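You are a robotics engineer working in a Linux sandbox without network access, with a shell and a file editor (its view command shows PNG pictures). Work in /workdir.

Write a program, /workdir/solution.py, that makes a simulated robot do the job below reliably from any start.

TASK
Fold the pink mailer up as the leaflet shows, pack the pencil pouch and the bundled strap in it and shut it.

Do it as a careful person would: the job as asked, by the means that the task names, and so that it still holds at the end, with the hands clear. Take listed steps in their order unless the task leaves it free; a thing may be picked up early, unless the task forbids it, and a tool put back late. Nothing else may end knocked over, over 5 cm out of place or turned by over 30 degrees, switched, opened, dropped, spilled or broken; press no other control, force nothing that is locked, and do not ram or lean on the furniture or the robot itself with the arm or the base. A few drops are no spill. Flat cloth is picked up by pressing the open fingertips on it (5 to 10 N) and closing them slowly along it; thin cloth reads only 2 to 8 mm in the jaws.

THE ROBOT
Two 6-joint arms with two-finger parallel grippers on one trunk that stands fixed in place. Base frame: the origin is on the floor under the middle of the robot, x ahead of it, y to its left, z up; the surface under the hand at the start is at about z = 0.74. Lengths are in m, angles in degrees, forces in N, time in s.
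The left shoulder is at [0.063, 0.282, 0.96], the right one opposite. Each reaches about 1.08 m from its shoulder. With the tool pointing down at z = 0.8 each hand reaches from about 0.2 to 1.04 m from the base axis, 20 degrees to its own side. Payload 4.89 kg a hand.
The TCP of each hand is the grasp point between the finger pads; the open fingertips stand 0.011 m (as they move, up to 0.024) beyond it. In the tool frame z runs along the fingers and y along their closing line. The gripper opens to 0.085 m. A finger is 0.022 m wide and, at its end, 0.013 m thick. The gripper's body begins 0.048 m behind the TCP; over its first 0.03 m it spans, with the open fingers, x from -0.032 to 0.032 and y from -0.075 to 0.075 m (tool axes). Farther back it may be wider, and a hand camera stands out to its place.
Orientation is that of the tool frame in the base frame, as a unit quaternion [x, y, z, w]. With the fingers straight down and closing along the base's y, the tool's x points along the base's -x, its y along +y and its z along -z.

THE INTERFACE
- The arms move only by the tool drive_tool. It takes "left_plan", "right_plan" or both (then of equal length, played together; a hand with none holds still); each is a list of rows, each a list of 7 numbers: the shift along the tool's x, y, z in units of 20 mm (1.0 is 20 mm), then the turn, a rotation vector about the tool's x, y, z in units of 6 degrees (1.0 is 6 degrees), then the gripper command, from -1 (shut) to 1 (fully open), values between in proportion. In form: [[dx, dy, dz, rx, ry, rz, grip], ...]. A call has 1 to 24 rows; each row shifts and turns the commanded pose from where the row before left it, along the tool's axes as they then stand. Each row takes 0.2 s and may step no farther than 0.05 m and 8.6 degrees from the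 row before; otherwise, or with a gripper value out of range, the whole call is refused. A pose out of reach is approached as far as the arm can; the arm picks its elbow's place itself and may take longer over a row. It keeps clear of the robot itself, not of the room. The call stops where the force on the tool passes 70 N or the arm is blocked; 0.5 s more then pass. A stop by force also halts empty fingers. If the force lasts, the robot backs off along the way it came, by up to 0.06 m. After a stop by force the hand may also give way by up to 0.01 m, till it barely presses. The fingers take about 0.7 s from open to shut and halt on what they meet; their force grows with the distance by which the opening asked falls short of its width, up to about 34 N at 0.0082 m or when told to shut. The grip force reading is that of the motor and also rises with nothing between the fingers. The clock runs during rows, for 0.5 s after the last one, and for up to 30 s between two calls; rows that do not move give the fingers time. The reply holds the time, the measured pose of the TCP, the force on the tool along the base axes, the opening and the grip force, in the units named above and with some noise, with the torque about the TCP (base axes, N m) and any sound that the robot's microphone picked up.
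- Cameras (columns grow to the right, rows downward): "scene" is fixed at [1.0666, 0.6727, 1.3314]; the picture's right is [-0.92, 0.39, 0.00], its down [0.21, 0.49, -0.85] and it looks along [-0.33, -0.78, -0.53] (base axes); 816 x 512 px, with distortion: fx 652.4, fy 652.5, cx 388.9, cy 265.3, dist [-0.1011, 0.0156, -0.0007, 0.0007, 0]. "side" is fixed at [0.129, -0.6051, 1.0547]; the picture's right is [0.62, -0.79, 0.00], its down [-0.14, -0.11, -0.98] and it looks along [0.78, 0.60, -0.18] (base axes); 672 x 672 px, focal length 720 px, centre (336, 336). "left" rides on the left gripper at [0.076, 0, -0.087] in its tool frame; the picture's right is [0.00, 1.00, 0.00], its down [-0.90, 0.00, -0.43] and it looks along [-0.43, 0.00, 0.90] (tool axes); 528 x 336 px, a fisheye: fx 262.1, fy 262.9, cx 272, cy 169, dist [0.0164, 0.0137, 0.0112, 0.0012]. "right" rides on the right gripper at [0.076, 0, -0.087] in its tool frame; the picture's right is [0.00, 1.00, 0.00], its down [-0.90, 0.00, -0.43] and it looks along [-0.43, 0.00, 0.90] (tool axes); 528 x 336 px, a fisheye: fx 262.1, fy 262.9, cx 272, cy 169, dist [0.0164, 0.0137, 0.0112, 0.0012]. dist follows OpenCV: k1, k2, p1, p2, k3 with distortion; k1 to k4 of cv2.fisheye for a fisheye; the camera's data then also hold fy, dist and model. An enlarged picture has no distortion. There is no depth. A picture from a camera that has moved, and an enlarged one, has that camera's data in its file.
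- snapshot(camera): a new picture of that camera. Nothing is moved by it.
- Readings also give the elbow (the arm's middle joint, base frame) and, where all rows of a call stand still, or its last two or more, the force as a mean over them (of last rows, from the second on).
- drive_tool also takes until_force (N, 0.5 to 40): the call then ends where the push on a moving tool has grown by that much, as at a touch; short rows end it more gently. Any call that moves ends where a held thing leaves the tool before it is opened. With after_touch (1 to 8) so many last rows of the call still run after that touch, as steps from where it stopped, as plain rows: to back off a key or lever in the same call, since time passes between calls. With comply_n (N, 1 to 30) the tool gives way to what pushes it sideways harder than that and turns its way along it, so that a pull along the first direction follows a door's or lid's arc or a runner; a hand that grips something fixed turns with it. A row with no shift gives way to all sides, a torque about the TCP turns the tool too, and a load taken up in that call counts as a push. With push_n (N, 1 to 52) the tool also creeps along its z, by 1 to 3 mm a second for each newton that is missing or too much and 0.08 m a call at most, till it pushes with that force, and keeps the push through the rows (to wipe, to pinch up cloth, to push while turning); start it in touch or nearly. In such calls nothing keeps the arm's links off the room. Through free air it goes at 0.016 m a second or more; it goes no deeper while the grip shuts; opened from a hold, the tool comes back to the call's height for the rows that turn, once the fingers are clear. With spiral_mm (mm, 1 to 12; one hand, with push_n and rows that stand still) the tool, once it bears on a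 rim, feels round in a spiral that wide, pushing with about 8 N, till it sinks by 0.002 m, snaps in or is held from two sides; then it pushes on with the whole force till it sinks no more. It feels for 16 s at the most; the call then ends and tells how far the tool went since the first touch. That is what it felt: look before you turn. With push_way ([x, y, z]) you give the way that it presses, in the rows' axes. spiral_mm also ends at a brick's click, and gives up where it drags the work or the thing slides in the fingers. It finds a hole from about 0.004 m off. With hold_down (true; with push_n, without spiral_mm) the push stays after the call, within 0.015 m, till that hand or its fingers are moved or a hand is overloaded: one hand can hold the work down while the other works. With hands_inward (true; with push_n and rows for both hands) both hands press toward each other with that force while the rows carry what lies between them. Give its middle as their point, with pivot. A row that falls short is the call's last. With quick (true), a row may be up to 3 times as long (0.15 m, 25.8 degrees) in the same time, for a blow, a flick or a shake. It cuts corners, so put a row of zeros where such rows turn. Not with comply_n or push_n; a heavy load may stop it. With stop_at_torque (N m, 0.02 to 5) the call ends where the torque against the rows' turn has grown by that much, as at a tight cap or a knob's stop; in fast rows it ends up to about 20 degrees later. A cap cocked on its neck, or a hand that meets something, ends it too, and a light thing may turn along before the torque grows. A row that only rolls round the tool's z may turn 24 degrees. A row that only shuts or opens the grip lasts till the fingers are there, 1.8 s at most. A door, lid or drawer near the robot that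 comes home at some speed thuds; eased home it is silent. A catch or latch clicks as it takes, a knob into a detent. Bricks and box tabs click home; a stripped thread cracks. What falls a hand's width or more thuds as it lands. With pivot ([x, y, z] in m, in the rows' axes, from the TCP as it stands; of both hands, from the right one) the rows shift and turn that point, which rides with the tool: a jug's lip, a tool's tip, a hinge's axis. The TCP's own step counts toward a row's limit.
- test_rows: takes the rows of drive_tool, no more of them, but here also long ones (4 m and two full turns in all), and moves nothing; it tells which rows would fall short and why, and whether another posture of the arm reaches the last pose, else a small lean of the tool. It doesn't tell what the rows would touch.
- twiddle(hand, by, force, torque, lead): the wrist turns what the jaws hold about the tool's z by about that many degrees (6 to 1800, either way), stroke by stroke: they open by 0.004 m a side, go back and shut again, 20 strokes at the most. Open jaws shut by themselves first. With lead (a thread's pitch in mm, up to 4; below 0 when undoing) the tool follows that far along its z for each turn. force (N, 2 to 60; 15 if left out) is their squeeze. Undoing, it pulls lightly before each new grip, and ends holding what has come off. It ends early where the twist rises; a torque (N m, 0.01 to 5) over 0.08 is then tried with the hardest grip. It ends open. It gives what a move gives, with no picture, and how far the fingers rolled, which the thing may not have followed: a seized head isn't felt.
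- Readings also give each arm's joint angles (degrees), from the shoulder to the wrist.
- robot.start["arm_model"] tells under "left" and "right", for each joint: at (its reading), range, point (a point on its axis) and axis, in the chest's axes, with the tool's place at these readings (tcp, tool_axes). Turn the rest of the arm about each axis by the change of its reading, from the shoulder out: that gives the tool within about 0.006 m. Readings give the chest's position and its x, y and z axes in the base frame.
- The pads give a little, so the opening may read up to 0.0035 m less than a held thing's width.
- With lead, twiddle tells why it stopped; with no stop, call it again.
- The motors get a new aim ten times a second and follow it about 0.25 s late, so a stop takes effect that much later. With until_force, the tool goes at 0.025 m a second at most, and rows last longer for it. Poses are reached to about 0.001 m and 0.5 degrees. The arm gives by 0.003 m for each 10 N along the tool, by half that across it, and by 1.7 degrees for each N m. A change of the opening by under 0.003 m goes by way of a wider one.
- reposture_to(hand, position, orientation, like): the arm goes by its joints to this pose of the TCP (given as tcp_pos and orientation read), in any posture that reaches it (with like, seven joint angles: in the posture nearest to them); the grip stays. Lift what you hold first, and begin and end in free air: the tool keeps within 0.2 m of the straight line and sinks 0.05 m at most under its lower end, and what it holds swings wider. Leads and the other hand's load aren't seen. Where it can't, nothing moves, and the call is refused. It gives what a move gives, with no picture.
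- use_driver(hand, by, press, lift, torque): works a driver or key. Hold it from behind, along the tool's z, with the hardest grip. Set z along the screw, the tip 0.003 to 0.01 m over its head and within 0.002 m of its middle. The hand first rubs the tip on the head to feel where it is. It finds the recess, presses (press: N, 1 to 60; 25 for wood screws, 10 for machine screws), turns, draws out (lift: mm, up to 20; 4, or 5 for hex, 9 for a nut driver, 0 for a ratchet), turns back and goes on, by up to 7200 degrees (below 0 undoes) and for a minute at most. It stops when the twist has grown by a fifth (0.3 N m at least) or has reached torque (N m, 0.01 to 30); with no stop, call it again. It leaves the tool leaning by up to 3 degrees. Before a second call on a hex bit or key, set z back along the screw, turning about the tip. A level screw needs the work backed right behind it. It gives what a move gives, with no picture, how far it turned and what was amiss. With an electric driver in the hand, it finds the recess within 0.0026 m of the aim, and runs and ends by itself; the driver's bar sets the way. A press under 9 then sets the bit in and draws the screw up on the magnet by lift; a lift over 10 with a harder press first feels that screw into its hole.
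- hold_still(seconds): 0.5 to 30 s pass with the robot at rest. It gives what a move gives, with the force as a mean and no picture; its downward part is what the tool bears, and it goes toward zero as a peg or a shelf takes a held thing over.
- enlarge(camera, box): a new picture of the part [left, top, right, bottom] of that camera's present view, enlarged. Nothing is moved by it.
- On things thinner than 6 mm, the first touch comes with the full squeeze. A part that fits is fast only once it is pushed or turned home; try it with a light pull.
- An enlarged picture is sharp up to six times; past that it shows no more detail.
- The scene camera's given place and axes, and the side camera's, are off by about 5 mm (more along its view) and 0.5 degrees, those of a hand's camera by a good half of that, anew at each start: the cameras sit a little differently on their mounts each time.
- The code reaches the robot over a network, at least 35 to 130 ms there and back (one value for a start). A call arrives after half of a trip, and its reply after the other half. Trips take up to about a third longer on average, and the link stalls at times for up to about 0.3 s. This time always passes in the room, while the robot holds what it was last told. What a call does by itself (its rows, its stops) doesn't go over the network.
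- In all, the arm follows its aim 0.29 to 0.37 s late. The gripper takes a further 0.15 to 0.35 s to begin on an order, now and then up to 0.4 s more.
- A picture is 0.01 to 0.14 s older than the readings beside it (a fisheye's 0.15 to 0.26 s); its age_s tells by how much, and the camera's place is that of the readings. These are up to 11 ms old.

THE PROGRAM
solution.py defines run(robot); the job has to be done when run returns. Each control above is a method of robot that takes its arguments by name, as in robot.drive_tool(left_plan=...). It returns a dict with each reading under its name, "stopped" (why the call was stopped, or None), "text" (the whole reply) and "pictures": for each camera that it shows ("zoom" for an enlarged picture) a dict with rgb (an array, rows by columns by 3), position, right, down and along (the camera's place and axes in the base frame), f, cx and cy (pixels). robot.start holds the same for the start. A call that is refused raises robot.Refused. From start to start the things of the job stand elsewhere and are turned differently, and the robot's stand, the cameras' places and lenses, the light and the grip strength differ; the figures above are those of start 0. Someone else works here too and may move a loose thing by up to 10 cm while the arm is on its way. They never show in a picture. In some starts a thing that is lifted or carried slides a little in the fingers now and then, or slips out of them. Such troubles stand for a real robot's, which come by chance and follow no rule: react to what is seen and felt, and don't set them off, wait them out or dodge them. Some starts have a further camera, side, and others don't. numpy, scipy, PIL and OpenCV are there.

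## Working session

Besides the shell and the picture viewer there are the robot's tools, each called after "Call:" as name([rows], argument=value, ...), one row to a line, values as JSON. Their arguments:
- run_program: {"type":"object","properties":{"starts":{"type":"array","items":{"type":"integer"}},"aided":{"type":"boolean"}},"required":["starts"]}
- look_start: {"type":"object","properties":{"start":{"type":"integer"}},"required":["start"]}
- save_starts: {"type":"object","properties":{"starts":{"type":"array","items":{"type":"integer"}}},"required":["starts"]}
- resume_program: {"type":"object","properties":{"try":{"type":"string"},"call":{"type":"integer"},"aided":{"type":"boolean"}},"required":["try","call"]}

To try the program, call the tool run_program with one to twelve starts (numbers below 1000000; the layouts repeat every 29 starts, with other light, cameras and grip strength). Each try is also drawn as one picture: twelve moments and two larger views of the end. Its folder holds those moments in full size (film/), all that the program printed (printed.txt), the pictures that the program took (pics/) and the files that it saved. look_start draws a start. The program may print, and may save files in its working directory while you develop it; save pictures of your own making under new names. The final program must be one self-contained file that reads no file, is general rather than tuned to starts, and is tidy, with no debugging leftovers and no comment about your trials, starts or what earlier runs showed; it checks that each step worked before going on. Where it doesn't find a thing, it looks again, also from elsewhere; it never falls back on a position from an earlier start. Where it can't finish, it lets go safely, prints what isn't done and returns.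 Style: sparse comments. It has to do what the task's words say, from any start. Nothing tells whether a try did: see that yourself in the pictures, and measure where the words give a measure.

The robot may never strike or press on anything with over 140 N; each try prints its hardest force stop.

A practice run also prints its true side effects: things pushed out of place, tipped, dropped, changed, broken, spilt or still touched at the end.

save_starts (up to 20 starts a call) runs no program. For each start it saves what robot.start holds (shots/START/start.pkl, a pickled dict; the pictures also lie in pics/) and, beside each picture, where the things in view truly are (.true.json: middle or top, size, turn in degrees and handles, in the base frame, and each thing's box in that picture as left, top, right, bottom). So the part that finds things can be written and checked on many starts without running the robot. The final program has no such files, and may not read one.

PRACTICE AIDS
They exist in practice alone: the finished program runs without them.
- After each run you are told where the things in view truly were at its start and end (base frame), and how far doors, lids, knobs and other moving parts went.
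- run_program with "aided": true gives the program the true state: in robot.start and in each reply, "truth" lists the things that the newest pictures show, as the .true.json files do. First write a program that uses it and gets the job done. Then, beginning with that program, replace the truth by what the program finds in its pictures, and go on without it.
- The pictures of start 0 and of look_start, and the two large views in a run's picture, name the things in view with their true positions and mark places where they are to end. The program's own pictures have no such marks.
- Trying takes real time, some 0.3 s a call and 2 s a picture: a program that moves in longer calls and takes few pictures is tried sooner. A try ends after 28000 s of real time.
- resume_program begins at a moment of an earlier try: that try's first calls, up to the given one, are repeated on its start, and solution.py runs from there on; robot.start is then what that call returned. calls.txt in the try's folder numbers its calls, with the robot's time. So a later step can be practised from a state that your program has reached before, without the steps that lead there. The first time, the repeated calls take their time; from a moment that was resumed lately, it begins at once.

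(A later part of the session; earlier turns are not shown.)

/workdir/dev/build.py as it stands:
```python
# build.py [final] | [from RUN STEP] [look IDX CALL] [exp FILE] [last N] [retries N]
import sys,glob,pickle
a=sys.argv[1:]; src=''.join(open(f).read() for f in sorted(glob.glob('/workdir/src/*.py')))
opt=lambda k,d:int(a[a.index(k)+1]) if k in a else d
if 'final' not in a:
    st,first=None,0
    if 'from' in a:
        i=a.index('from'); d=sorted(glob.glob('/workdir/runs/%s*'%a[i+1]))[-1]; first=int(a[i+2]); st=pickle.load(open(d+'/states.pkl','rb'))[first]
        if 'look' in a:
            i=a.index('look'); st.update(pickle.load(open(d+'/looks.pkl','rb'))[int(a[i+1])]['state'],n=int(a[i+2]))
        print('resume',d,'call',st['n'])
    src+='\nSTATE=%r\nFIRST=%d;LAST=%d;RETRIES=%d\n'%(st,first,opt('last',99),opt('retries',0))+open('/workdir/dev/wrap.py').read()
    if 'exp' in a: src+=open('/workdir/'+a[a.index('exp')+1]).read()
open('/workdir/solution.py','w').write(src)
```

Call:
run_program(starts=[45,59,68,72], aided=true)

```text
start 45: the program ran to its end; ended at 719 s after 330 calls; force stops 0; side effects: none; picture: runs/072_start45/film.png
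truly, at the start (base frame, m): pink mailer middle [0.673, -0.091, 0.741], turned -14.0 degrees; pencil pouch middle [0.601, 0.253, 0.749], turned -33.0 degrees; pink mailer inside top [0.674, -0.087, 0.743], turned -14.0 degrees; bundled strap middle [0.945, -0.077, 0.748], turned -135.0 degrees; pink mailer left lid wing middle [0.615, 0.094, 0.741], turned to 0.0 degrees (shut 90.0, open 0.0); pink mailer left back ear middle [0.585, 0.015, 0.741], turned to 0.0 degrees (shut 90.0, open 0.0); pink mailer left front ear middle [0.545, -0.144, 0.741], turned to -0.0 degrees (shut 90.0, open 0.0); pink mailer front wall middle [0.653, -0.172, 0.741], turned to 0.0 degrees (shut 90.0, open 0.0); pink mailer tuck flap middle [0.732, 0.145, 0.741], turned to -0.0 degrees (shut 90.0, open 0.0); pink mailer lid middle [0.713, 0.069, 0.741], turned to -0.0 degrees (shut 90.0, open 0.0); pink mailer left inner wall middle [0.493, -0.046, 0.741], turned to 0.0 degrees (shut 90.0, open 0.0); pink mailer left wall top middle [0.524, -0.054, 0.741], turned to 0.0 degrees (shut 90.0, open 0.0); pink mailer left outer wall middle [0.556, -0.062, 0.741], turned to -0.0 degrees (shut 90.0, open 0.0); pink mailer back wall middle [0.693, -0.01, 0.741], turned to -0.0 degrees (shut 90.0, open 0.0); pink mailer right front ear middle [0.761, -0.198, 0.741], turned to -0.0 degrees (shut 90.0, open 0.0); leaflet middle [0.877, 0.233, 0.873], turned -50.0 degrees
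truly, at the end (base frame, m): pink mailer middle [0.53, -0.038, 0.741], turned -75.0 degrees; pencil pouch middle [0.522, -0.038, 0.752], turned -76.0 degrees; pink mailer inside top [0.534, -0.037, 0.743], turned -75.0 degrees; bundled strap middle [0.521, -0.038, 0.769], turned -75.0 degrees; pink mailer right wall top middle [0.553, -0.123, 0.801], turned to 90.4 degrees (shut 90.0, open 0.0); pink mailer left wall top middle [0.508, 0.046, 0.8], turned to 92.3 degrees (shut 90.0, open 0.0); pink mailer left outer wall middle [0.507, 0.05, 0.771], turned to 89.5 degrees (shut 90.0, open 0.0); pink mailer left front ear middle [0.476, 0.038, 0.771], turned to 89.4 degrees (shut 90.0, open 0.0); pink mailer right outer wall middle [0.554, -0.126, 0.771], turned to 89.5 degrees (shut 90.0, open 0.0); pink mailer right front ear middle [0.522, -0.131, 0.771], turned to 89.4 degrees (shut 90.0, open 0.0); pink mailer left lid wing middle [0.511, 0.039, 0.777], turned to 89.0 degrees (shut 90.0, open 0.0); pink mailer right lid wing middle [0.552, -0.115, 0.777], turned to 90.7 degrees (shut 90.0, open 0.0); pink mailer right inner wall middle [0.552, -0.119, 0.771], turned to 88.9 degrees (shut 90.0, open 0.0); pink mailer left inner wall middle [0.509, 0.043, 0.771], turned to 87.0 degrees (shut 90.0, open 0.0); pink mailer right back ear middle [0.582, -0.115, 0.769], turned to 89.5 degrees (shut 90.0, open 0.0); pink mailer left back ear middle [0.536, 0.054, 0.769], turned to 89.5 degrees (shut 90.0, open 0.0)
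truly, parts that move: pink mailer left lid wing turns from 90 (shut) to 0 (open) degrees: 0 at the start, -1.6 to 163.9 on the way, 89 at the end; pink mailer left back ear turns from 90 (shut) to 0 (open) degrees: 0 at the start, -26.6 to 151.1 on the way, 89.5 at the end; pink mailer left front ear turns from 90 (shut) to 0 (open) degrees: -0 at the start, -1 to 153.1 on the way, 89.4 at the end; pink mailer front wall turns from 90 (shut) to 0 (open) degrees: 0 at the start, 0 to 96.9 on the way, 85.8 at the end; pink mailer tuck flap turns from 90 (shut) to 0 (open) degrees: -0 at the start, -0 to 120.3 on the way, 88 at the end; pink mailer lid turns from 90 (shut) to 0 (open) degrees: -0 at the start, -4.9 to 95.1 on the way, 91.5 at the end; pink mailer left inner wall turns from 90 (shut) to 0 (open) degrees: 0 at the start, 0 to 109 on the way, 87 at the end; pink mailer left wall top turns from 90 (shut) to 0 (open) degrees: 0 at the start, 0 to 93.8 on the way, 92.3 at the end
done box 0.0 -3.1 y0.2 t0 | lfe=89 lbe=90 lw=89 lo=90 lt=92 li=87 rfe=89 rbe=90 rw=91 ro=90 rt=90 ri=89 wing z [0.777, 0.777]

start 59: the program ran to its end; ended at 698 s after 330 calls; force stops 0; side effects: none; picture: runs/072_start59/film.png
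truly, at the start (base frame, m): pink mailer middle [0.562, -0.038, 0.741], turned -44.0 degrees; pencil pouch middle [0.57, 0.246, 0.749], turned 22.0 degrees; pink mailer inside top [0.565, -0.035, 0.743], turned -44.0 degrees; bundled strap middle [0.868, -0.075, 0.748], turned -49.0 degrees; pink mailer right inner wall middle [0.696, -0.166, 0.741], turned to 0.0 degrees (shut 90.0, open 0.0); pink mailer right wall top middle [0.673, -0.144, 0.741], turned to 0.0 degrees (shut 90.0, open 0.0); pink mailer right front ear middle [0.586, -0.174, 0.741], turned to -0.0 degrees (shut 90.0, open 0.0); pink mailer right outer wall middle [0.649, -0.121, 0.741], turned to -0.0 degrees (shut 90.0, open 0.0); pink mailer right back ear middle [0.699, -0.055, 0.741], turned to 0.0 degrees (shut 90.0, open 0.0); leaflet middle [0.892, 0.229, 0.873], turned -44.0 degrees; pivot pin middle [0.838, -0.321, 0.763], turned -45.0 degrees; pink mailer front wall middle [0.505, -0.098, 0.741], turned to 0.0 degrees (shut 90.0, open 0.0); return spring middle [0.888, -0.272, 0.755], turned -45.0 degrees; press ram middle [0.944, -0.215, 0.791], turned -45.0 degrees; pink mailer left lid wing middle [0.604, 0.152, 0.741], turned to 0.0 degrees (shut 90.0, open 0.0); pink mailer tuck flap middle [0.731, 0.138, 0.741], turned to -0.0 degrees (shut 90.0, open 0.0)
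truly, at the end (base frame, m): pink mailer middle [0.527, -0.035, 0.741], turned -77.0 degrees; pencil pouch middle [0.518, -0.033, 0.752], turned -77.0 degrees; pink mailer inside top [0.531, -0.034, 0.743], turned -77.0 degrees; bundled strap middle [0.519, -0.038, 0.769], turned -77.0 degrees; pink mailer left wall top middle [0.508, 0.051, 0.8], turned to 92.3 degrees (shut 90.0, open 0.0); pink mailer right wall top middle [0.547, -0.12, 0.8], turned to 92.4 degrees (shut 90.0, open 0.0); pink mailer left front ear middle [0.476, 0.043, 0.771], turned to 89.4 degrees (shut 90.0, open 0.0); pink mailer left outer wall middle [0.507, 0.054, 0.771], turned to 89.5 degrees (shut 90.0, open 0.0); pink mailer left lid wing middle [0.51, 0.043, 0.777], turned to 89.1 degrees (shut 90.0, open 0.0); pink mailer right outer wall middle [0.548, -0.123, 0.771], turned to 89.5 degrees (shut 90.0, open 0.0); pink mailer right front ear middle [0.515, -0.127, 0.771], turned to 89.4 degrees (shut 90.0, open 0.0); pink mailer left inner wall middle [0.508, 0.047, 0.771], turned to 87.0 degrees (shut 90.0, open 0.0); pink mailer right lid wing middle [0.546, -0.112, 0.777], turned to 89.0 degrees (shut 90.0, open 0.0); pink mailer right inner wall middle [0.546, -0.117, 0.771], turned to 86.9 degrees (shut 90.0, open 0.0); pink mailer left back ear middle [0.536, 0.057, 0.769], turned to 89.5 degrees (shut 90.0, open 0.0); pink mailer right back ear middle [0.576, -0.114, 0.769], turned to 89.5 degrees (shut 90.0, open 0.0)
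truly, parts that move: pink mailer right inner wall turns from 90 (shut) to 0 (open) degrees: 0 at the start, 0 to 102.4 on the way, 86.9 at the end; pink mailer right wall top turns from 90 (shut) to 0 (open) degrees: 0 at the start, 0 to 94.4 on the way, 92.4 at the end; pink mailer right front ear turns from 90 (shut) to 0 (open) degrees: -0 at the start, -1.3 to 142.4 on the way, 89.4 at the end; pink mailer right outer wall turns from 90 (shut) to 0 (open) degrees: -0 at the start, -0.1 to 90.4 on the way, 89.5 at the end; pink mailer right back ear turns from 90 (shut) to 0 (open) degrees: 0 at the start, -30.7 to 144.8 on the way, 89.5 at the end; pink mailer front wall turns from 90 (shut) to 0 (open) degrees: 0 at the start, 0 to 97.8 on the way, 85.7 at the end; pink mailer left lid wing turns from 90 (shut) to 0 (open) degrees: 0 at the start, -0.3 to 171.7 on the way, 89.1 at the end; pink mailer tuck flap turns from 90 (shut) to 0 (open) degrees: -0 at the start, -0 to 110.6 on the way, 88.2 at the end
done box -1.2 0.3 y-0.0 t0 | lfe=89 lbe=90 lw=89 lo=90 lt=92 li=87 rfe=89 rbe=90 rw=89 ro=90 rt=92 ri=87 wing z [0.777, 0.777]

start 68: the program ran to its end; ended at 676 s after 327 calls; force stops 0; side effects: none; picture: runs/072_start68/film.png
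truly, at the start (base frame, m): pink mailer middle [0.638, -0.105, 0.741], turned -21.0 degrees; pencil pouch middle [0.589, 0.25, 0.749], turned 11.0 degrees; pink mailer inside top [0.639, -0.101, 0.743], turned -21.0 degrees; bundled strap middle [0.905, -0.102, 0.748], turned 78.0 degrees; leaflet middle [0.837, 0.279, 0.873], turned -42.0 degrees; pink mailer tuck flap middle [0.726, 0.122, 0.741], turned to -0.0 degrees (shut 90.0, open 0.0); pink mailer left lid wing middle [0.603, 0.086, 0.741], turned to 0.0 degrees (shut 90.0, open 0.0); pink mailer front wall middle [0.608, -0.183, 0.741], turned to 0.0 degrees (shut 90.0, open 0.0); pink mailer right front ear middle [0.712, -0.222, 0.741], turned to -0.0 degrees (shut 90.0, open 0.0); pink mailer lid middle [0.697, 0.049, 0.741], turned to -0.0 degrees (shut 90.0, open 0.0); pink mailer left front ear middle [0.505, -0.142, 0.741], turned to -0.0 degrees (shut 90.0, open 0.0); pink mailer left back ear middle [0.564, 0.012, 0.741], turned to 0.0 degrees (shut 90.0, open 0.0); pink mailer right outer wall middle [0.75, -0.148, 0.741], turned to -0.0 degrees (shut 90.0, open 0.0); pink mailer right wall top middle [0.781, -0.16, 0.741], turned to 0.0 degrees (shut 90.0, open 0.0); pivot pin middle [0.838, -0.322, 0.763], turned -45.0 degrees; pink mailer right inner wall middle [0.811, -0.172, 0.741], turned to 0.0 degrees (shut 90.0, open 0.0)
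truly, at the end (base frame, m): pink mailer middle [0.548, -0.058, 0.741], turned -75.0 degrees; pencil pouch middle [0.541, -0.058, 0.752], turned -75.0 degrees; pink mailer inside top [0.552, -0.057, 0.743], turned -75.0 degrees; bundled strap middle [0.541, -0.059, 0.769], turned 105.0 degrees; pink mailer left wall top middle [0.525, 0.026, 0.801], turned to 89.9 degrees (shut 90.0, open 0.0); pink mailer right wall top middle [0.571, -0.143, 0.8], turned to 93.0 degrees (shut 90.0, open 0.0); pink mailer left outer wall middle [0.525, 0.03, 0.771], turned to 89.5 degrees (shut 90.0, open 0.0); pink mailer right front ear middle [0.539, -0.151, 0.771], turned to 89.4 degrees (shut 90.0, open 0.0); pink mailer right outer wall middle [0.571, -0.146, 0.771], turned to 89.5 degrees (shut 90.0, open 0.0); pink mailer left front ear middle [0.494, 0.018, 0.771], turned to 89.4 degrees (shut 90.0, open 0.0); pink mailer right lid wing middle [0.57, -0.135, 0.777], turned to 89.0 degrees (shut 90.0, open 0.0); pink mailer left lid wing middle [0.529, 0.019, 0.777], turned to 89.7 degrees (shut 90.0, open 0.0); pink mailer left inner wall middle [0.526, 0.023, 0.772], turned to 89.4 degrees (shut 90.0, open 0.0); pink mailer right inner wall middle [0.57, -0.139, 0.771], turned to 86.3 degrees (shut 90.0, open 0.0); pink mailer left back ear middle [0.554, 0.034, 0.769], turned to 89.5 degrees (shut 90.0, open 0.0); pink mailer right back ear middle [0.599, -0.135, 0.769], turned to 89.5 degrees (shut 90.0, open 0.0)
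truly, parts that move: pink mailer tuck flap turns from 90 (shut) to 0 (open) degrees: -0 at the start, -0 to 116.1 on the way, 87.6 at the end; pink mailer left lid wing turns from 90 (shut) to 0 (open) degrees: 0 at the start, 0 to 172 on the way, 89.7 at the end; pink mailer front wall turns from 90 (shut) to 0 (open) degrees: 0 at the start, 0 to 96.8 on the way, 86.2 at the end; pink mailer right front ear turns from 90 (shut) to 0 (open) degrees: -0 at the start, -1.2 to 152.6 on the way, 89.4 at the end; pink mailer lid turns from 90 (shut) to 0 (open) degrees: -0 at the start, -5.4 to 96.5 on the way, 91.8 at the end; pink mailer left front ear turns from 90 (shut) to 0 (open) degrees: -0 at the start, -1.2 to 151.7 on the way, 89.4 at the end; pink mailer left back ear turns from 90 (shut) to 0 (open) degrees: 0 at the start, -29.9 to 151 on the way, 89.5 at the end; pink mailer right outer wall turns from 90 (shut) to 0 (open) degrees: -0 at the start, -0.2 to 90.4 on the way, 89.5 at the end
done box -1.0 0.6 y-0.5 t0 | lfe=89 lbe=90 lw=90 lo=90 lt=90 li=89 rfe=89 rbe=90 rw=89 ro=90 rt=93 ri=86 wing z [0.777, 0.777]

start 72: the program ran to its end; ended at 678 s after 325 calls; force stops 0; side effects: none; picture: runs/072_start72/film.png
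truly, at the start (base frame, m): pink mailer middle [0.594, -0.061, 0.741], turned -59.0 degrees; pencil pouch middle [0.602, 0.24, 0.749], turned 114.0 degrees; pink mailer inside top [0.598, -0.059, 0.743], turned -59.0 degrees; bundled strap middle [0.925, -0.064, 0.748], turned 174.0 degrees; leaflet middle [0.852, 0.251, 0.873], turned -42.0 degrees; pink mailer right front ear middle [0.581, -0.199, 0.741], turned to -0.0 degrees (shut 90.0, open 0.0); pink mailer right outer wall middle [0.656, -0.165, 0.741], turned to -0.0 degrees (shut 90.0, open 0.0); pink mailer front wall middle [0.523, -0.104, 0.741], turned to 0.0 degrees (shut 90.0, open 0.0); pink mailer right wall top middle [0.673, -0.193, 0.741], turned to 0.0 degrees (shut 90.0, open 0.0); pink mailer right inner wall middle [0.689, -0.221, 0.741], turned to 0.0 degrees (shut 90.0, open 0.0); pink mailer left lid wing middle [0.685, 0.111, 0.741], turned to 0.0 degrees (shut 90.0, open 0.0); pink mailer right back ear middle [0.722, -0.115, 0.741], turned to 0.0 degrees (shut 90.0, open 0.0); pink mailer back wall middle [0.666, -0.018, 0.741], turned to -0.0 degrees (shut 90.0, open 0.0); pink mailer left front ear middle [0.467, -0.008, 0.741], turned to -0.0 degrees (shut 90.0, open 0.0); pink mailer left back ear middle [0.608, 0.076, 0.741], turned to 0.0 degrees (shut 90.0, open 0.0); pink mailer left outer wall middle [0.532, 0.042, 0.741], turned to -0.0 degrees (shut 90.0, open 0.0)
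truly, at the end (base frame, m): pink mailer middle [0.538, -0.055, 0.741], turned -78.0 degrees; pencil pouch middle [0.534, -0.056, 0.752], turned -78.0 degrees; pink mailer inside top [0.542, -0.055, 0.743], turned -78.0 degrees; bundled strap middle [0.534, -0.054, 0.769], turned -78.0 degrees; pink mailer left wall top middle [0.52, 0.03, 0.8], turned to 90.6 degrees (shut 90.0, open 0.0); pink mailer right wall top middle [0.557, -0.141, 0.8], turned to 92.2 degrees (shut 90.0, open 0.0); pink mailer left outer wall middle [0.519, 0.034, 0.771], turned to 89.5 degrees (shut 90.0, open 0.0); pink mailer right front ear middle [0.526, -0.148, 0.771], turned to 89.4 degrees (shut 90.0, open 0.0); pink mailer right outer wall middle [0.558, -0.144, 0.771], turned to 89.5 degrees (shut 90.0, open 0.0); pink mailer left front ear middle [0.488, 0.023, 0.771], turned to 89.4 degrees (shut 90.0, open 0.0); pink mailer left lid wing middle [0.523, 0.023, 0.777], turned to 90.2 degrees (shut 90.0, open 0.0); pink mailer left inner wall middle [0.521, 0.027, 0.771], turned to 88.7 degrees (shut 90.0, open 0.0); pink mailer right lid wing middle [0.557, -0.133, 0.777], turned to 89.2 degrees (shut 90.0, open 0.0); pink mailer right inner wall middle [0.556, -0.137, 0.771], turned to 87.1 degrees (shut 90.0, open 0.0); pink mailer left back ear middle [0.549, 0.037, 0.77], turned to 89.5 degrees (shut 90.0, open 0.0); pink mailer right back ear middle [0.587, -0.135, 0.77], turned to 89.5 degrees (shut 90.0, open 0.0)
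truly, parts that move: pink mailer right front ear turns from 90 (shut) to 0 (open) degrees: -0 at the start, -1.2 to 150.3 on the way, 89.4 at the end; pink mailer right outer wall turns from 90 (shut) to 0 (open) degrees: -0 at the start, -0.2 to 90.4 on the way, 89.5 at the end; pink mailer front wall turns from 90 (shut) to 0 (open) degrees: 0 at the start, 0 to 96.9 on the way, 86 at the end; pink mailer right wall top turns from 90 (shut) to 0 (open) degrees: 0 at the start, 0 to 94.1 on the way, 92.2 at the end; pink mailer right inner wall turns from 90 (shut) to 0 (open) degrees: 0 at the start, 0 to 103.4 on the way, 87.1 at the end; pink mailer left lid wing turns from 90 (shut) to 0 (open) degrees: 0 at the start, 0 to 172 on the way, 90.2 at the end; pink mailer right back ear turns from 90 (shut) to 0 (open) degrees: 0 at the start, -26.9 to 145 on the way, 89.5 at the end; pink mailer back wall turns from 90 (shut) to 0 (open) degrees: -0 at the start, -0 to 149.7 on the way, 90.2 at the end
done box -1.7 -1.0 y0.3 t0 | lfe=89 lbe=90 lw=90 lo=90 lt=91 li=89 rfe=89 rbe=90 rw=89 ro=90 rt=92 ri=87 wing z [0.777, 0.777]
```

View /workdir/runs/072_start45/film.png

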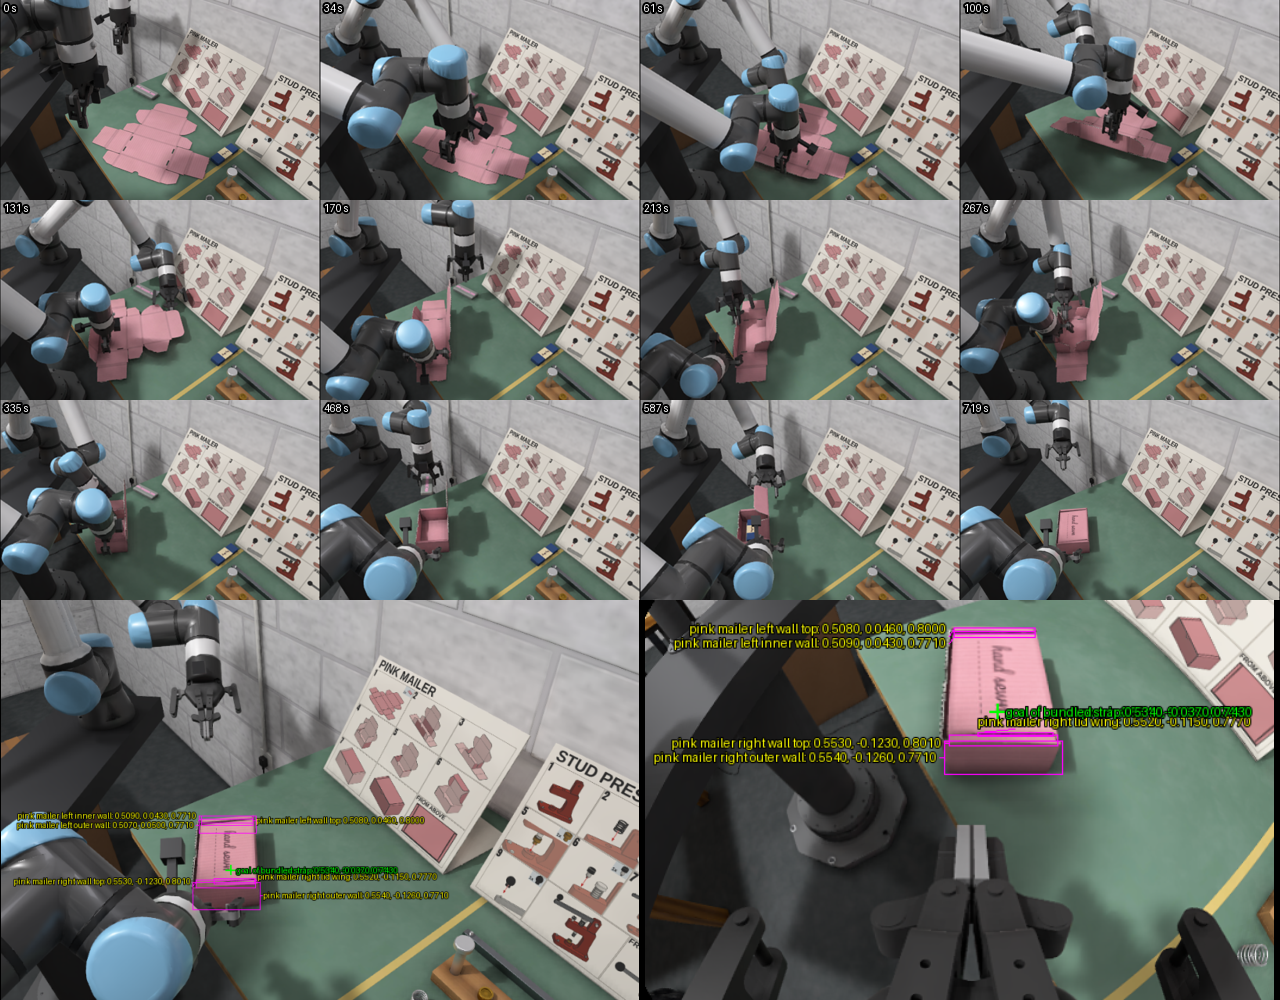

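```bash
cd /workdir; ls tmp | grep -i leaf
```

```text
leaf.png
```

```bash
cd /workdir; python dev/build.py final; python -m pyflakes solution.py 2>/dev/null; wc solution.py; awk 'length>130' solution.py | head; grep -n '#' solution.py | head; cp solution.py tmp/final_v1.py
```

```text
 1424  7876 68628 solution.py
```

Call:
run_program(starts=[20,21,22,23])

```text
start 20: the program ran to its end; ended at 686 s after 334 calls; force stops 0; side effects: none; picture: runs/073_start20/film.png
truly, at the start (base frame, m): pink mailer middle [0.713, -0.019, 0.741], turned -118.0 degrees; pencil pouch middle [0.84, 0.27, 0.749], turned 11.0 degrees; pink mailer inside top [0.717, -0.021, 0.743], turned -118.0 degrees; bundled strap middle [0.993, -0.169, 0.748], turned -95.0 degrees; pink mailer right inner wall middle [0.628, -0.184, 0.741], turned to 0.0 degrees (shut 90.0, open 0.0); pink mailer right wall top middle [0.643, -0.155, 0.741], turned to 0.0 degrees (shut 90.0, open 0.0); pivot pin middle [0.715, -0.32, 0.763], turned -90.0 degrees; pink mailer right outer wall middle [0.658, -0.126, 0.741], turned to -0.0 degrees (shut 90.0, open 0.0); pink mailer right back ear middle [0.735, -0.155, 0.741], turned to 0.0 degrees (shut 90.0, open 0.0); return spring middle [0.785, -0.32, 0.755], turned -90.0 degrees; pink mailer right front ear middle [0.589, -0.08, 0.741], turned to -0.0 degrees (shut 90.0, open 0.0); pink mailer right lid wing middle [0.814, -0.185, 0.741], turned to 0.0 degrees (shut 90.0, open 0.0); ball grip middle [0.715, -0.405, 0.758], turned -90.0 degrees; press ram middle [0.865, -0.32, 0.791], turned -90.0 degrees; pink mailer back wall middle [0.788, -0.058, 0.741], turned to -0.0 degrees (shut 90.0, open 0.0); upper die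 middle [0.785, -0.405, 0.752], turned -90.0 degrees
truly, at the end (base frame, m): pink mailer middle [0.67, 0.062, 0.741], turned -89.0 degrees; pencil pouch middle [0.663, 0.064, 0.752], turned -88.0 degrees; pink mailer inside top [0.674, 0.062, 0.743], turned -89.0 degrees; bundled strap middle [0.664, 0.063, 0.769], turned -89.0 degrees; pink mailer right wall top middle [0.672, -0.025, 0.801], turned to 90.3 degrees (shut 90.0, open 0.0); pink mailer left wall top middle [0.669, 0.15, 0.8], turned to 92.4 degrees (shut 90.0, open 0.0); pink mailer right outer wall middle [0.672, -0.029, 0.771], turned to 89.5 degrees (shut 90.0, open 0.0); pink mailer right front ear middle [0.64, -0.026, 0.771], turned to 89.4 degrees (shut 90.0, open 0.0); pink mailer left outer wall middle [0.669, 0.153, 0.771], turned to 89.5 degrees (shut 90.0, open 0.0); pink mailer left front ear middle [0.636, 0.149, 0.771], turned to 89.4 degrees (shut 90.0, open 0.0); pink mailer right lid wing middle [0.674, -0.018, 0.777], turned to 89.0 degrees (shut 90.0, open 0.0); pink mailer right inner wall middle [0.672, -0.022, 0.771], turned to 89.1 degrees (shut 90.0, open 0.0); pink mailer left lid wing middle [0.671, 0.142, 0.777], turned to 89.0 degrees (shut 90.0, open 0.0); pink mailer left inner wall middle [0.669, 0.146, 0.771], turned to 86.9 degrees (shut 90.0, open 0.0); pink mailer right back ear middle [0.702, -0.025, 0.77], turned to 89.5 degrees (shut 90.0, open 0.0); pink mailer left back ear middle [0.699, 0.15, 0.77], turned to 89.5 degrees (shut 90.0, open 0.0)
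truly, parts that move: pink mailer right inner wall turns from 90 (shut) to 0 (open) degrees: 0 at the start, 0 to 108.4 on the way, 89.1 at the end; pink mailer right wall top turns from 90 (shut) to 0 (open) degrees: 0 at the start, 0 to 93.4 on the way, 90.3 at the end; pink mailer right outer wall turns from 90 (shut) to 0 (open) degrees: -0 at the start, -0 to 90.4 on the way, 89.5 at the end; pink mailer right back ear turns from 90 (shut) to 0 (open) degrees: 0 at the start, -28.2 to 144.7 on the way, 89.5 at the end; pink mailer right front ear turns from 90 (shut) to 0 (open) degrees: -0 at the start, -1.3 to 145.9 on the way, 89.4 at the end; pink mailer right lid wing turns from 90 (shut) to 0 (open) degrees: 0 at the start, 0 to 170.9 on the way, 89 at the end; pink mailer back wall turns from 90 (shut) to 0 (open) degrees: -0 at the start, -0 to 150.9 on the way, 89.7 at the end; pink mailer left front ear turns from 90 (shut) to 0 (open) degrees: -0 at the start, -1.3 to 150 on the way, 89.4 at the end
The mailer is folded, packed and shut.

start 21: the program ran to its end; ended at 721 s after 357 calls; force stops 0; side effects: none; picture: runs/073_start21/film.png
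truly, at the start (base frame, m): pink mailer middle [0.548, -0.039, 0.741], turned -49.0 degrees; pencil pouch middle [0.617, 0.271, 0.749], turned 126.0 degrees; pink mailer inside top [0.551, -0.037, 0.743], turned -49.0 degrees; bundled strap middle [0.845, -0.129, 0.748], turned 178.0 degrees; pivot pin middle [0.838, -0.321, 0.763], turned -45.0 degrees; pink mailer right inner wall middle [0.67, -0.18, 0.741], turned to 0.0 degrees (shut 90.0, open 0.0); pink mailer left lid wing middle [0.608, 0.146, 0.741], turned to 0.0 degrees (shut 90.0, open 0.0); pink mailer left back ear middle [0.538, 0.098, 0.741], turned to 0.0 degrees (shut 90.0, open 0.0); pink mailer right wall top middle [0.649, -0.156, 0.741], turned to 0.0 degrees (shut 90.0, open 0.0); pink mailer left inner wall middle [0.427, 0.101, 0.741], turned to 0.0 degrees (shut 90.0, open 0.0); pink mailer left wall top middle [0.448, 0.077, 0.741], turned to 0.0 degrees (shut 90.0, open 0.0); pink mailer right front ear middle [0.559, -0.177, 0.741], turned to -0.0 degrees (shut 90.0, open 0.0); ball grip middle [0.898, -0.381, 0.758], turned -45.0 degrees; return spring middle [0.888, -0.272, 0.755], turned -45.0 degrees; pink mailer left outer wall middle [0.47, 0.052, 0.741], turned to -0.0 degrees (shut 90.0, open 0.0); pink mailer right outer wall middle [0.627, -0.131, 0.741], turned to -0.0 degrees (shut 90.0, open 0.0)
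truly, at the end (base frame, m): pink mailer middle [0.52, -0.036, 0.741], turned -74.0 degrees; pencil pouch middle [0.512, -0.034, 0.752], turned -73.0 degrees; pink mailer inside top [0.524, -0.035, 0.743], turned -74.0 degrees; bundled strap middle [0.514, -0.04, 0.769], turned -73.0 degrees; pink mailer left wall top middle [0.497, 0.048, 0.8], turned to 91.8 degrees (shut 90.0, open 0.0); pink mailer right wall top middle [0.544, -0.12, 0.8], turned to 91.7 degrees (shut 90.0, open 0.0); pink mailer left outer wall middle [0.496, 0.052, 0.771], turned to 89.5 degrees (shut 90.0, open 0.0); pink mailer left front ear middle [0.466, 0.04, 0.771], turned to 89.4 degrees (shut 90.0, open 0.0); pink mailer right outer wall middle [0.545, -0.124, 0.771], turned to 89.5 degrees (shut 90.0, open 0.0); pink mailer right front ear middle [0.513, -0.129, 0.771], turned to 89.4 degrees (shut 90.0, open 0.0); pink mailer left lid wing middle [0.499, 0.041, 0.777], turned to 89.0 degrees (shut 90.0, open 0.0); pink mailer left inner wall middle [0.498, 0.045, 0.771], turned to 87.5 degrees (shut 90.0, open 0.0); pink mailer right lid wing middle [0.543, -0.113, 0.777], turned to 89.0 degrees (shut 90.0, open 0.0); pink mailer right inner wall middle [0.543, -0.117, 0.771], turned to 87.6 degrees (shut 90.0, open 0.0); pink mailer left back ear middle [0.525, 0.056, 0.769], turned to 89.5 degrees (shut 90.0, open 0.0); pink mailer right back ear middle [0.573, -0.112, 0.769], turned to 89.5 degrees (shut 90.0, open 0.0)
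truly, parts that move: pink mailer right inner wall turns from 90 (shut) to 0 (open) degrees: 0 at the start, 0 to 109.5 on the way, 87.6 at the end; pink mailer left lid wing turns from 90 (shut) to 0 (open) degrees: 0 at the start, -0.8 to 165.4 on the way, 89 at the end; pink mailer left back ear turns from 90 (shut) to 0 (open) degrees: 0 at the start, -30.1 to 149.6 on the way, 89.5 at the end; pink mailer right wall top turns from 90 (shut) to 0 (open) degrees: 0 at the start, 0 to 94.3 on the way, 91.7 at the end; pink mailer left inner wall turns from 90 (shut) to 0 (open) degrees: 0 at the start, 0 to 109.2 on the way, 87.5 at the end; pink mailer left wall top turns from 90 (shut) to 0 (open) degrees: 0 at the start, 0 to 93.8 on the way, 91.8 at the end; pink mailer right front ear turns from 90 (shut) to 0 (open) degrees: -0 at the start, -1.1 to 150 on the way, 89.4 at the end; pink mailer left outer wall turns from 90 (shut) to 0 (open) degrees: -0 at the start, -0 to 90.4 on the way, 89.5 at the end
The mailer is folded, packed and shut.

start 22: the program ran to its end; ended at 362 s after 215 calls; force stops 0; side effects: none; picture: runs/073_start22/film.png
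truly, at the start (base frame, m): pink mailer middle [0.719, -0.144, 0.741], turned -76.0 degrees; pencil pouch middle [0.722, 0.123, 0.749], turned -10.0 degrees; pink mailer inside top [0.723, -0.143, 0.743], turned -76.0 degrees; bundled strap middle [0.91, -0.325, 0.748], turned -155.0 degrees; pivot pin middle [0.665, -0.47, 0.763], turned -90.0 degrees; press ram middle [0.815, -0.47, 0.791], turned -90.0 degrees; return spring middle [0.735, -0.47, 0.755], turned -90.0 degrees; ball grip middle [0.665, -0.555, 0.758], turned -90.0 degrees; pink mailer right inner wall middle [0.765, -0.324, 0.741], turned to 0.0 degrees (shut 90.0, open 0.0); pink mailer left inner wall middle [0.673, 0.035, 0.741], turned to 0.0 degrees (shut 90.0, open 0.0); pink mailer right front ear middle [0.667, -0.272, 0.741], turned to -0.0 degrees (shut 90.0, open 0.0); pink mailer right wall top middle [0.757, -0.293, 0.741], turned to 0.0 degrees (shut 90.0, open 0.0); upper die middle [0.735, -0.555, 0.752], turned -90.0 degrees; lower die middle [0.815, -0.528, 0.762], turned -90.0 degrees; pink mailer left wall top middle [0.681, 0.004, 0.741], turned to 0.0 degrees (shut 90.0, open 0.0); pink mailer right outer wall middle [0.749, -0.261, 0.741], turned to -0.0 degrees (shut 90.0, open 0.0)
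truly, at the end (base frame, m): pink mailer middle [0.616, -0.024, 0.75], turned -89.0 degrees; pencil pouch middle [0.722, 0.123, 0.749], turned -10.0 degrees; pink mailer inside top [0.62, -0.024, 0.752], turned -89.0 degrees; bundled strap middle [0.91, -0.325, 0.748], turned -155.0 degrees; pivot pin middle [0.665, -0.47, 0.763], turned -90.0 degrees; pink mailer left inner wall middle [0.614, 0.161, 0.763], turned to -0.0 degrees (shut 90.0, open 0.0); press ram middle [0.815, -0.47, 0.791], turned -90.0 degrees; return spring middle [0.735, -0.47, 0.755], turned -90.0 degrees; pink mailer right inner wall middle [0.618, -0.209, 0.742], turned to 0.7 degrees (shut 90.0, open 0.0); pink mailer left wall top middle [0.615, 0.129, 0.761], turned to -0.0 degrees (shut 90.0, open 0.0); pink mailer right wall top middle [0.618, -0.177, 0.742], turned to 0.9 degrees (shut 90.0, open 0.0); ball grip middle [0.665, -0.555, 0.758], turned -90.0 degrees; pink mailer left front ear middle [0.55, 0.084, 0.783], turned to -1.4 degrees (shut 90.0, open 0.0); pink mailer right front ear middle [0.552, -0.137, 0.768], turned to -1.1 degrees (shut 90.0, open 0.0); pink mailer left outer wall middle [0.615, 0.096, 0.759], turned to 0.3 degrees (shut 90.0, open 0.0); pink mailer right outer wall middle [0.617, -0.144, 0.743], turned to 2.1 degrees (shut 90.0, open 0.0)
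truly, parts that move: pink mailer right inner wall turns from 90 (shut) to 0 (open) degrees: 0 at the start, 0 to 0.7 on the way, 0.7 at the end; pink mailer left inner wall turns from 90 (shut) to 0 (open) degrees: 0 at the start, 0 to 0 on the way, -0 at the end; pink mailer right front ear turns from 90 (shut) to 0 (open) degrees: -0 at the start, -1.1 to -0 on the way, -1.1 at the end; pink mailer right wall top turns from 90 (shut) to 0 (open) degrees: 0 at the start, 0 to 0.9 on the way, 0.9 at the end; pink mailer left wall top turns from 90 (shut) to 0 (open) degrees: 0 at the start, 0 to 0 on the way, -0 at the end; pink mailer right outer wall turns from 90 (shut) to 0 (open) degrees: -0 at the start, -0 to 2.2 on the way, 2.1 at the end; pink mailer front wall turns from 90 (shut) to 0 (open) degrees: 0 at the start, 0 to 96.9 on the way, 68.2 at the end; pink mailer right back ear turns from 90 (shut) to 0 (open) degrees: 0 at the start, 0 to 0.9 on the way, 0.9 at the end
Stopped, as the mailer is not to be seen. Not done: drawing the blank near, raising the back wall, folding the right ears, folding the left ears, folding the right wall, folding the left wall, packing the pouch, packing the strap, folding the tuck flap and one wing, folding the other wing, shutting the lid.

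start 23: the program ran to its end; ended at 825 s after 403 calls; force stops 0; side effects: none; picture: runs/073_start23/film.png
truly, at the start (base frame, m): pink mailer middle [0.69, -0.1, 0.741], turned -121.0 degrees; pencil pouch middle [0.876, 0.125, 0.749], turned -38.0 degrees; pink mailer inside top [0.694, -0.102, 0.743], turned -121.0 degrees; bundled strap middle [0.757, -0.367, 0.748], turned -169.0 degrees; pivot pin middle [0.665, -0.47, 0.763], turned -90.0 degrees; pink mailer right inner wall middle [0.594, -0.259, 0.741], turned to 0.0 degrees (shut 90.0, open 0.0); ball grip middle [0.665, -0.555, 0.758], turned -90.0 degrees; return spring middle [0.735, -0.47, 0.755], turned -90.0 degrees; pink mailer right wall top middle [0.611, -0.231, 0.741], turned to 0.0 degrees (shut 90.0, open 0.0); press ram middle [0.815, -0.47, 0.791], turned -90.0 degrees; pink mailer right outer wall middle [0.628, -0.203, 0.741], turned to -0.0 degrees (shut 90.0, open 0.0); pink mailer right back ear middle [0.703, -0.238, 0.741], turned to 0.0 degrees (shut 90.0, open 0.0); upper die middle [0.735, -0.555, 0.752], turned -90.0 degrees; pink mailer right front ear middle [0.563, -0.153, 0.741], turned to -0.0 degrees (shut 90.0, open 0.0); pink mailer right lid wing middle [0.78, -0.272, 0.741], turned to 0.0 degrees (shut 90.0, open 0.0); lower die middle [0.815, -0.528, 0.762], turned -90.0 degrees
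truly, at the end (base frame, m): pink mailer middle [0.631, -0.014, 0.741], turned -90.0 degrees; pencil pouch middle [0.623, -0.008, 0.752], turned -90.0 degrees; pink mailer inside top [0.635, -0.014, 0.743], turned -90.0 degrees; bundled strap middle [0.622, -0.012, 0.769], turned -90.0 degrees; pink mailer left wall top middle [0.631, 0.074, 0.8], turned to 93.4 degrees (shut 90.0, open 0.0); pink mailer right wall top middle [0.631, -0.102, 0.801], turned to 90.2 degrees (shut 90.0, open 0.0); pink mailer left outer wall middle [0.631, 0.077, 0.771], turned to 89.5 degrees (shut 90.0, open 0.0); pink mailer left front ear middle [0.599, 0.074, 0.771], turned to 89.4 degrees (shut 90.0, open 0.0); pink mailer right outer wall middle [0.631, -0.105, 0.771], turned to 89.5 degrees (shut 90.0, open 0.0); pink mailer right front ear middle [0.598, -0.101, 0.771], turned to 89.4 degrees (shut 90.0, open 0.0); pink mailer left lid wing middle [0.632, 0.066, 0.777], turned to 89.0 degrees (shut 90.0, open 0.0); pink mailer left inner wall middle [0.631, 0.07, 0.771], turned to 85.9 degrees (shut 90.0, open 0.0); pink mailer right lid wing middle [0.631, -0.093, 0.777], turned to 89.8 degrees (shut 90.0, open 0.0); pink mailer right inner wall middle [0.631, -0.098, 0.772], turned to 89.1 degrees (shut 90.0, open 0.0); pink mailer left back ear middle [0.661, 0.074, 0.769], turned to 89.5 degrees (shut 90.0, open 0.0); pink mailer right back ear middle [0.66, -0.102, 0.769], turned to 89.5 degrees (shut 90.0, open 0.0)
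truly, parts that move: pink mailer right inner wall turns from 90 (shut) to 0 (open) degrees: 0 at the start, -0.1 to 104 on the way, 89.1 at the end; pink mailer right wall top turns from 90 (shut) to 0 (open) degrees: 0 at the start, -0.2 to 92.8 on the way, 90.2 at the end; pink mailer right outer wall turns from 90 (shut) to 0 (open) degrees: -0 at the start, -0 to 90.4 on the way, 89.5 at the end; pink mailer right back ear turns from 90 (shut) to 0 (open) degrees: 0 at the start, -28 to 147.4 on the way, 89.5 at the end; pink mailer right front ear turns from 90 (shut) to 0 (open) degrees: -0 at the start, -1.3 to 147.7 on the way, 89.4 at the end; pink mailer right lid wing turns from 90 (shut) to 0 (open) degrees: 0 at the start, 0 to 172 on the way, 89.8 at the end; pink mailer back wall turns from 90 (shut) to 0 (open) degrees: -0 at the start, -0.3 to 150.7 on the way, 91.3 at the end; pink mailer lid turns from 90 (shut) to 0 (open) degrees: -0 at the start, -5.6 to 93 on the way, 91.2 at the end
The mailer is folded, packed and shut.
```

View /workdir/runs/073_start22/film.png

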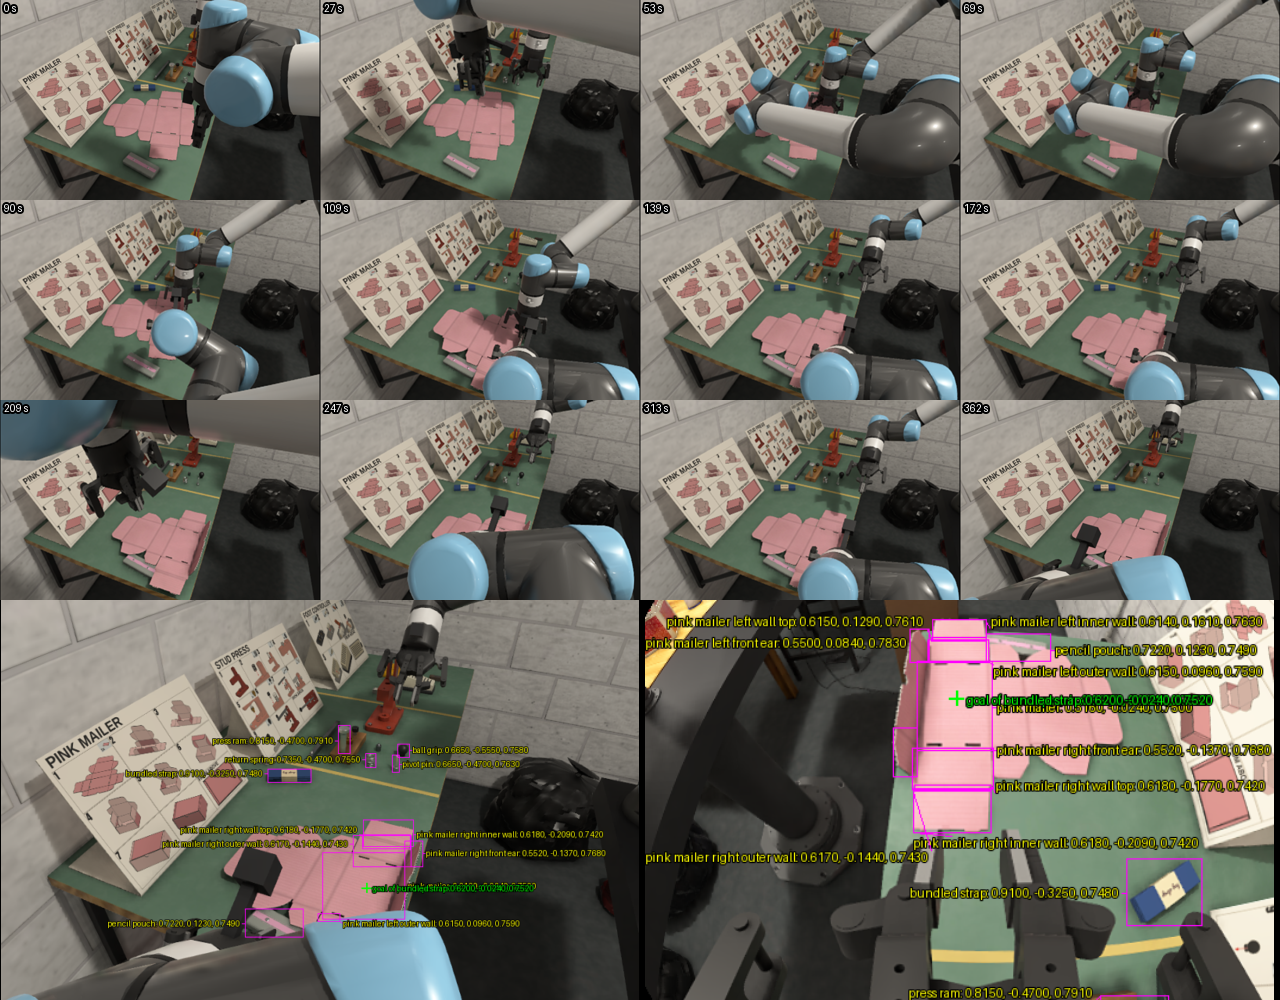

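```bash
cd /workdir; ls runs/073_start22/pics/*.png | xargs -n1 basename | tr '\n' ' '; cat dev/mont.py
```

```text
000_left.png 000_right.png 000_scene.png 000_side.png 004_left.png 005_right.png 009_left.png 010_right.png 018_right.png 026_left.png 027_right.png 036_left.png 037_right.png 046_left.png 047_right.png 056_left.png 069_left.png 073_left.png 076_left.png 090_left.png 091_right.png 095_left.png 096_right.png 099_left.png 100_right.png 105_left.png 106_right.png 111_left.png 112_right.png 115_left.png 116_right.png 120_left.png 121_right.png 133_left.png 134_right.png 137_left.png 138_right.png 141_left.png 142_right.png 147_left.png 148_right.png 153_left.png 154_right.png 157_left.png 158_right.png 162_left.png 163_right.png 174_left.png 175_right.png 178_left.png 179_right.png 182_left.png 183_right.png 188_left.png 189_right.png 194_left.png 195_right.png 198_left.png 199_right.png 202_left.png 203_right.png 214_left.png 215_right.png 219_left.png 220_right.png 223_left.png 224_right.png 228_left.png 230_right.png 234_left.png 235_right.png 238_left.png 239_right.png 243_left.png 244_right.png import sys,glob,os
from PIL import Image,ImageDraw
# mont.py run [glob-ish indices] -> tmp/m.png
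run=sorted(glob.glob('/workdir/runs/'+sys.argv[1]+'*'))[-1] if sys.argv[1]!='last' else sorted(glob.glob('/workdir/runs/*'))[-1]
fs=[f for f in sorted(glob.glob(run+'/pics/*.png')) if not os.path.basename(f).startswith('000')]
sel=sys.argv[2] if len(sys.argv)>2 else ':'
if sel=='film': fs=sorted(glob.glob(run+'/film/*.png'))
elif ':' in sel: fs=eval('fs[%s]'%sel)
else: fs=[fs[int(i)] for i in sel.split(',')]
cols=int(sys.argv[3]) if len(sys.argv)>3 else min(3,len(fs)); w=int(sys.argv[4]) if len(sys.argv)>4 else 520
ims=[Image.open(f) for f in fs]; ims=[i.resize((w,int(w*i.size[1]/i.size[0]))) for i in ims]
rows=[ims[i:i+cols] for i in range(0,len(ims),cols)]; hs=[max(i.size[1] for i in r) for r in rows]
M=Image.new('RGB',(cols*w,sum(hs))); d=ImageDraw.Draw(M); k=0
for j,r in enumerate(rows):
    for i,im in enumerate(r):
        M.paste(im,(i*w,sum(hs[:j]))); d.text((i*w+3,sum(hs[:j])+3),os.path.basename(fs[k]),fill=(255,255,0)); k+=1
M.save('/workdir/tmp/m.png'); print(run,len(fs))
```

```bash
cd /workdir; cat runs/073_start22/pics/004_left.json; cat dev/shots.py; python dev/mont.py 073_start22 0:4 2 640
```

```text
{"position": [0.7212, 0.3063, 1.2115], "right": [1.0, 0.0013, -0.002], "down": [0.0021, -0.9027, 0.4303], "along": [-0.0012, -0.4303, -0.9027], "f": 262.1, "cx": 272.0, "cy": 169.0, "fy": 262.9, "dist": [0.0164, 0.0137, 0.0112, 0.0012], "model": "fisheye", "age_s": 0.218}import json,glob,pickle,numpy as np
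def start(s): return pickle.load(open(f'/workdir/shots/{s}/start.pkl','rb'))
def truth(s):
    T={}
    for f in glob.glob(f'/workdir/shots/{s}/pics/*.true.json'):
        d=json.load(open(f)); d=d if isinstance(d,list) else d.get('things',d)
        for t in d: T[t['name']]=t
    return T
def overlay(p,m,k=2):
    import cv2
    im=cv2.resize(p.data['rgb'],None,fx=k,fy=k,interpolation=cv2.INTER_CUBIC).copy()
    _,px,nr=p.outline(m)
    if len(px):
        d,f=p.edges(px,nr,2)
        for (u,v),dd,ff in zip(px,d,f): cv2.circle(im,(int((u+.5)*k),int((v+.5)*k)),1,(0,0,255) if ff and abs(dd)<1.5 else (255,0,0),-1)
    return im
/workdir/runs/073_start22 4
```

Call:
save_starts(starts=[20,21,22,23])

```text
shots/20: start.pkl, pics/000_scene.true.json, pics/000_right.true.json, pics/000_left.true.json, pics/000_side.true.json
shots/21: start.pkl, pics/000_scene.true.json, pics/000_right.true.json, pics/000_left.true.json, pics/000_side.true.json
shots/22: start.pkl, pics/000_scene.true.json, pics/000_right.true.json, pics/000_left.true.json, pics/000_side.true.json
shots/23: start.pkl, pics/000_scene.true.json, pics/000_right.true.json, pics/000_left.true.json, pics/000_side.true.json
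```

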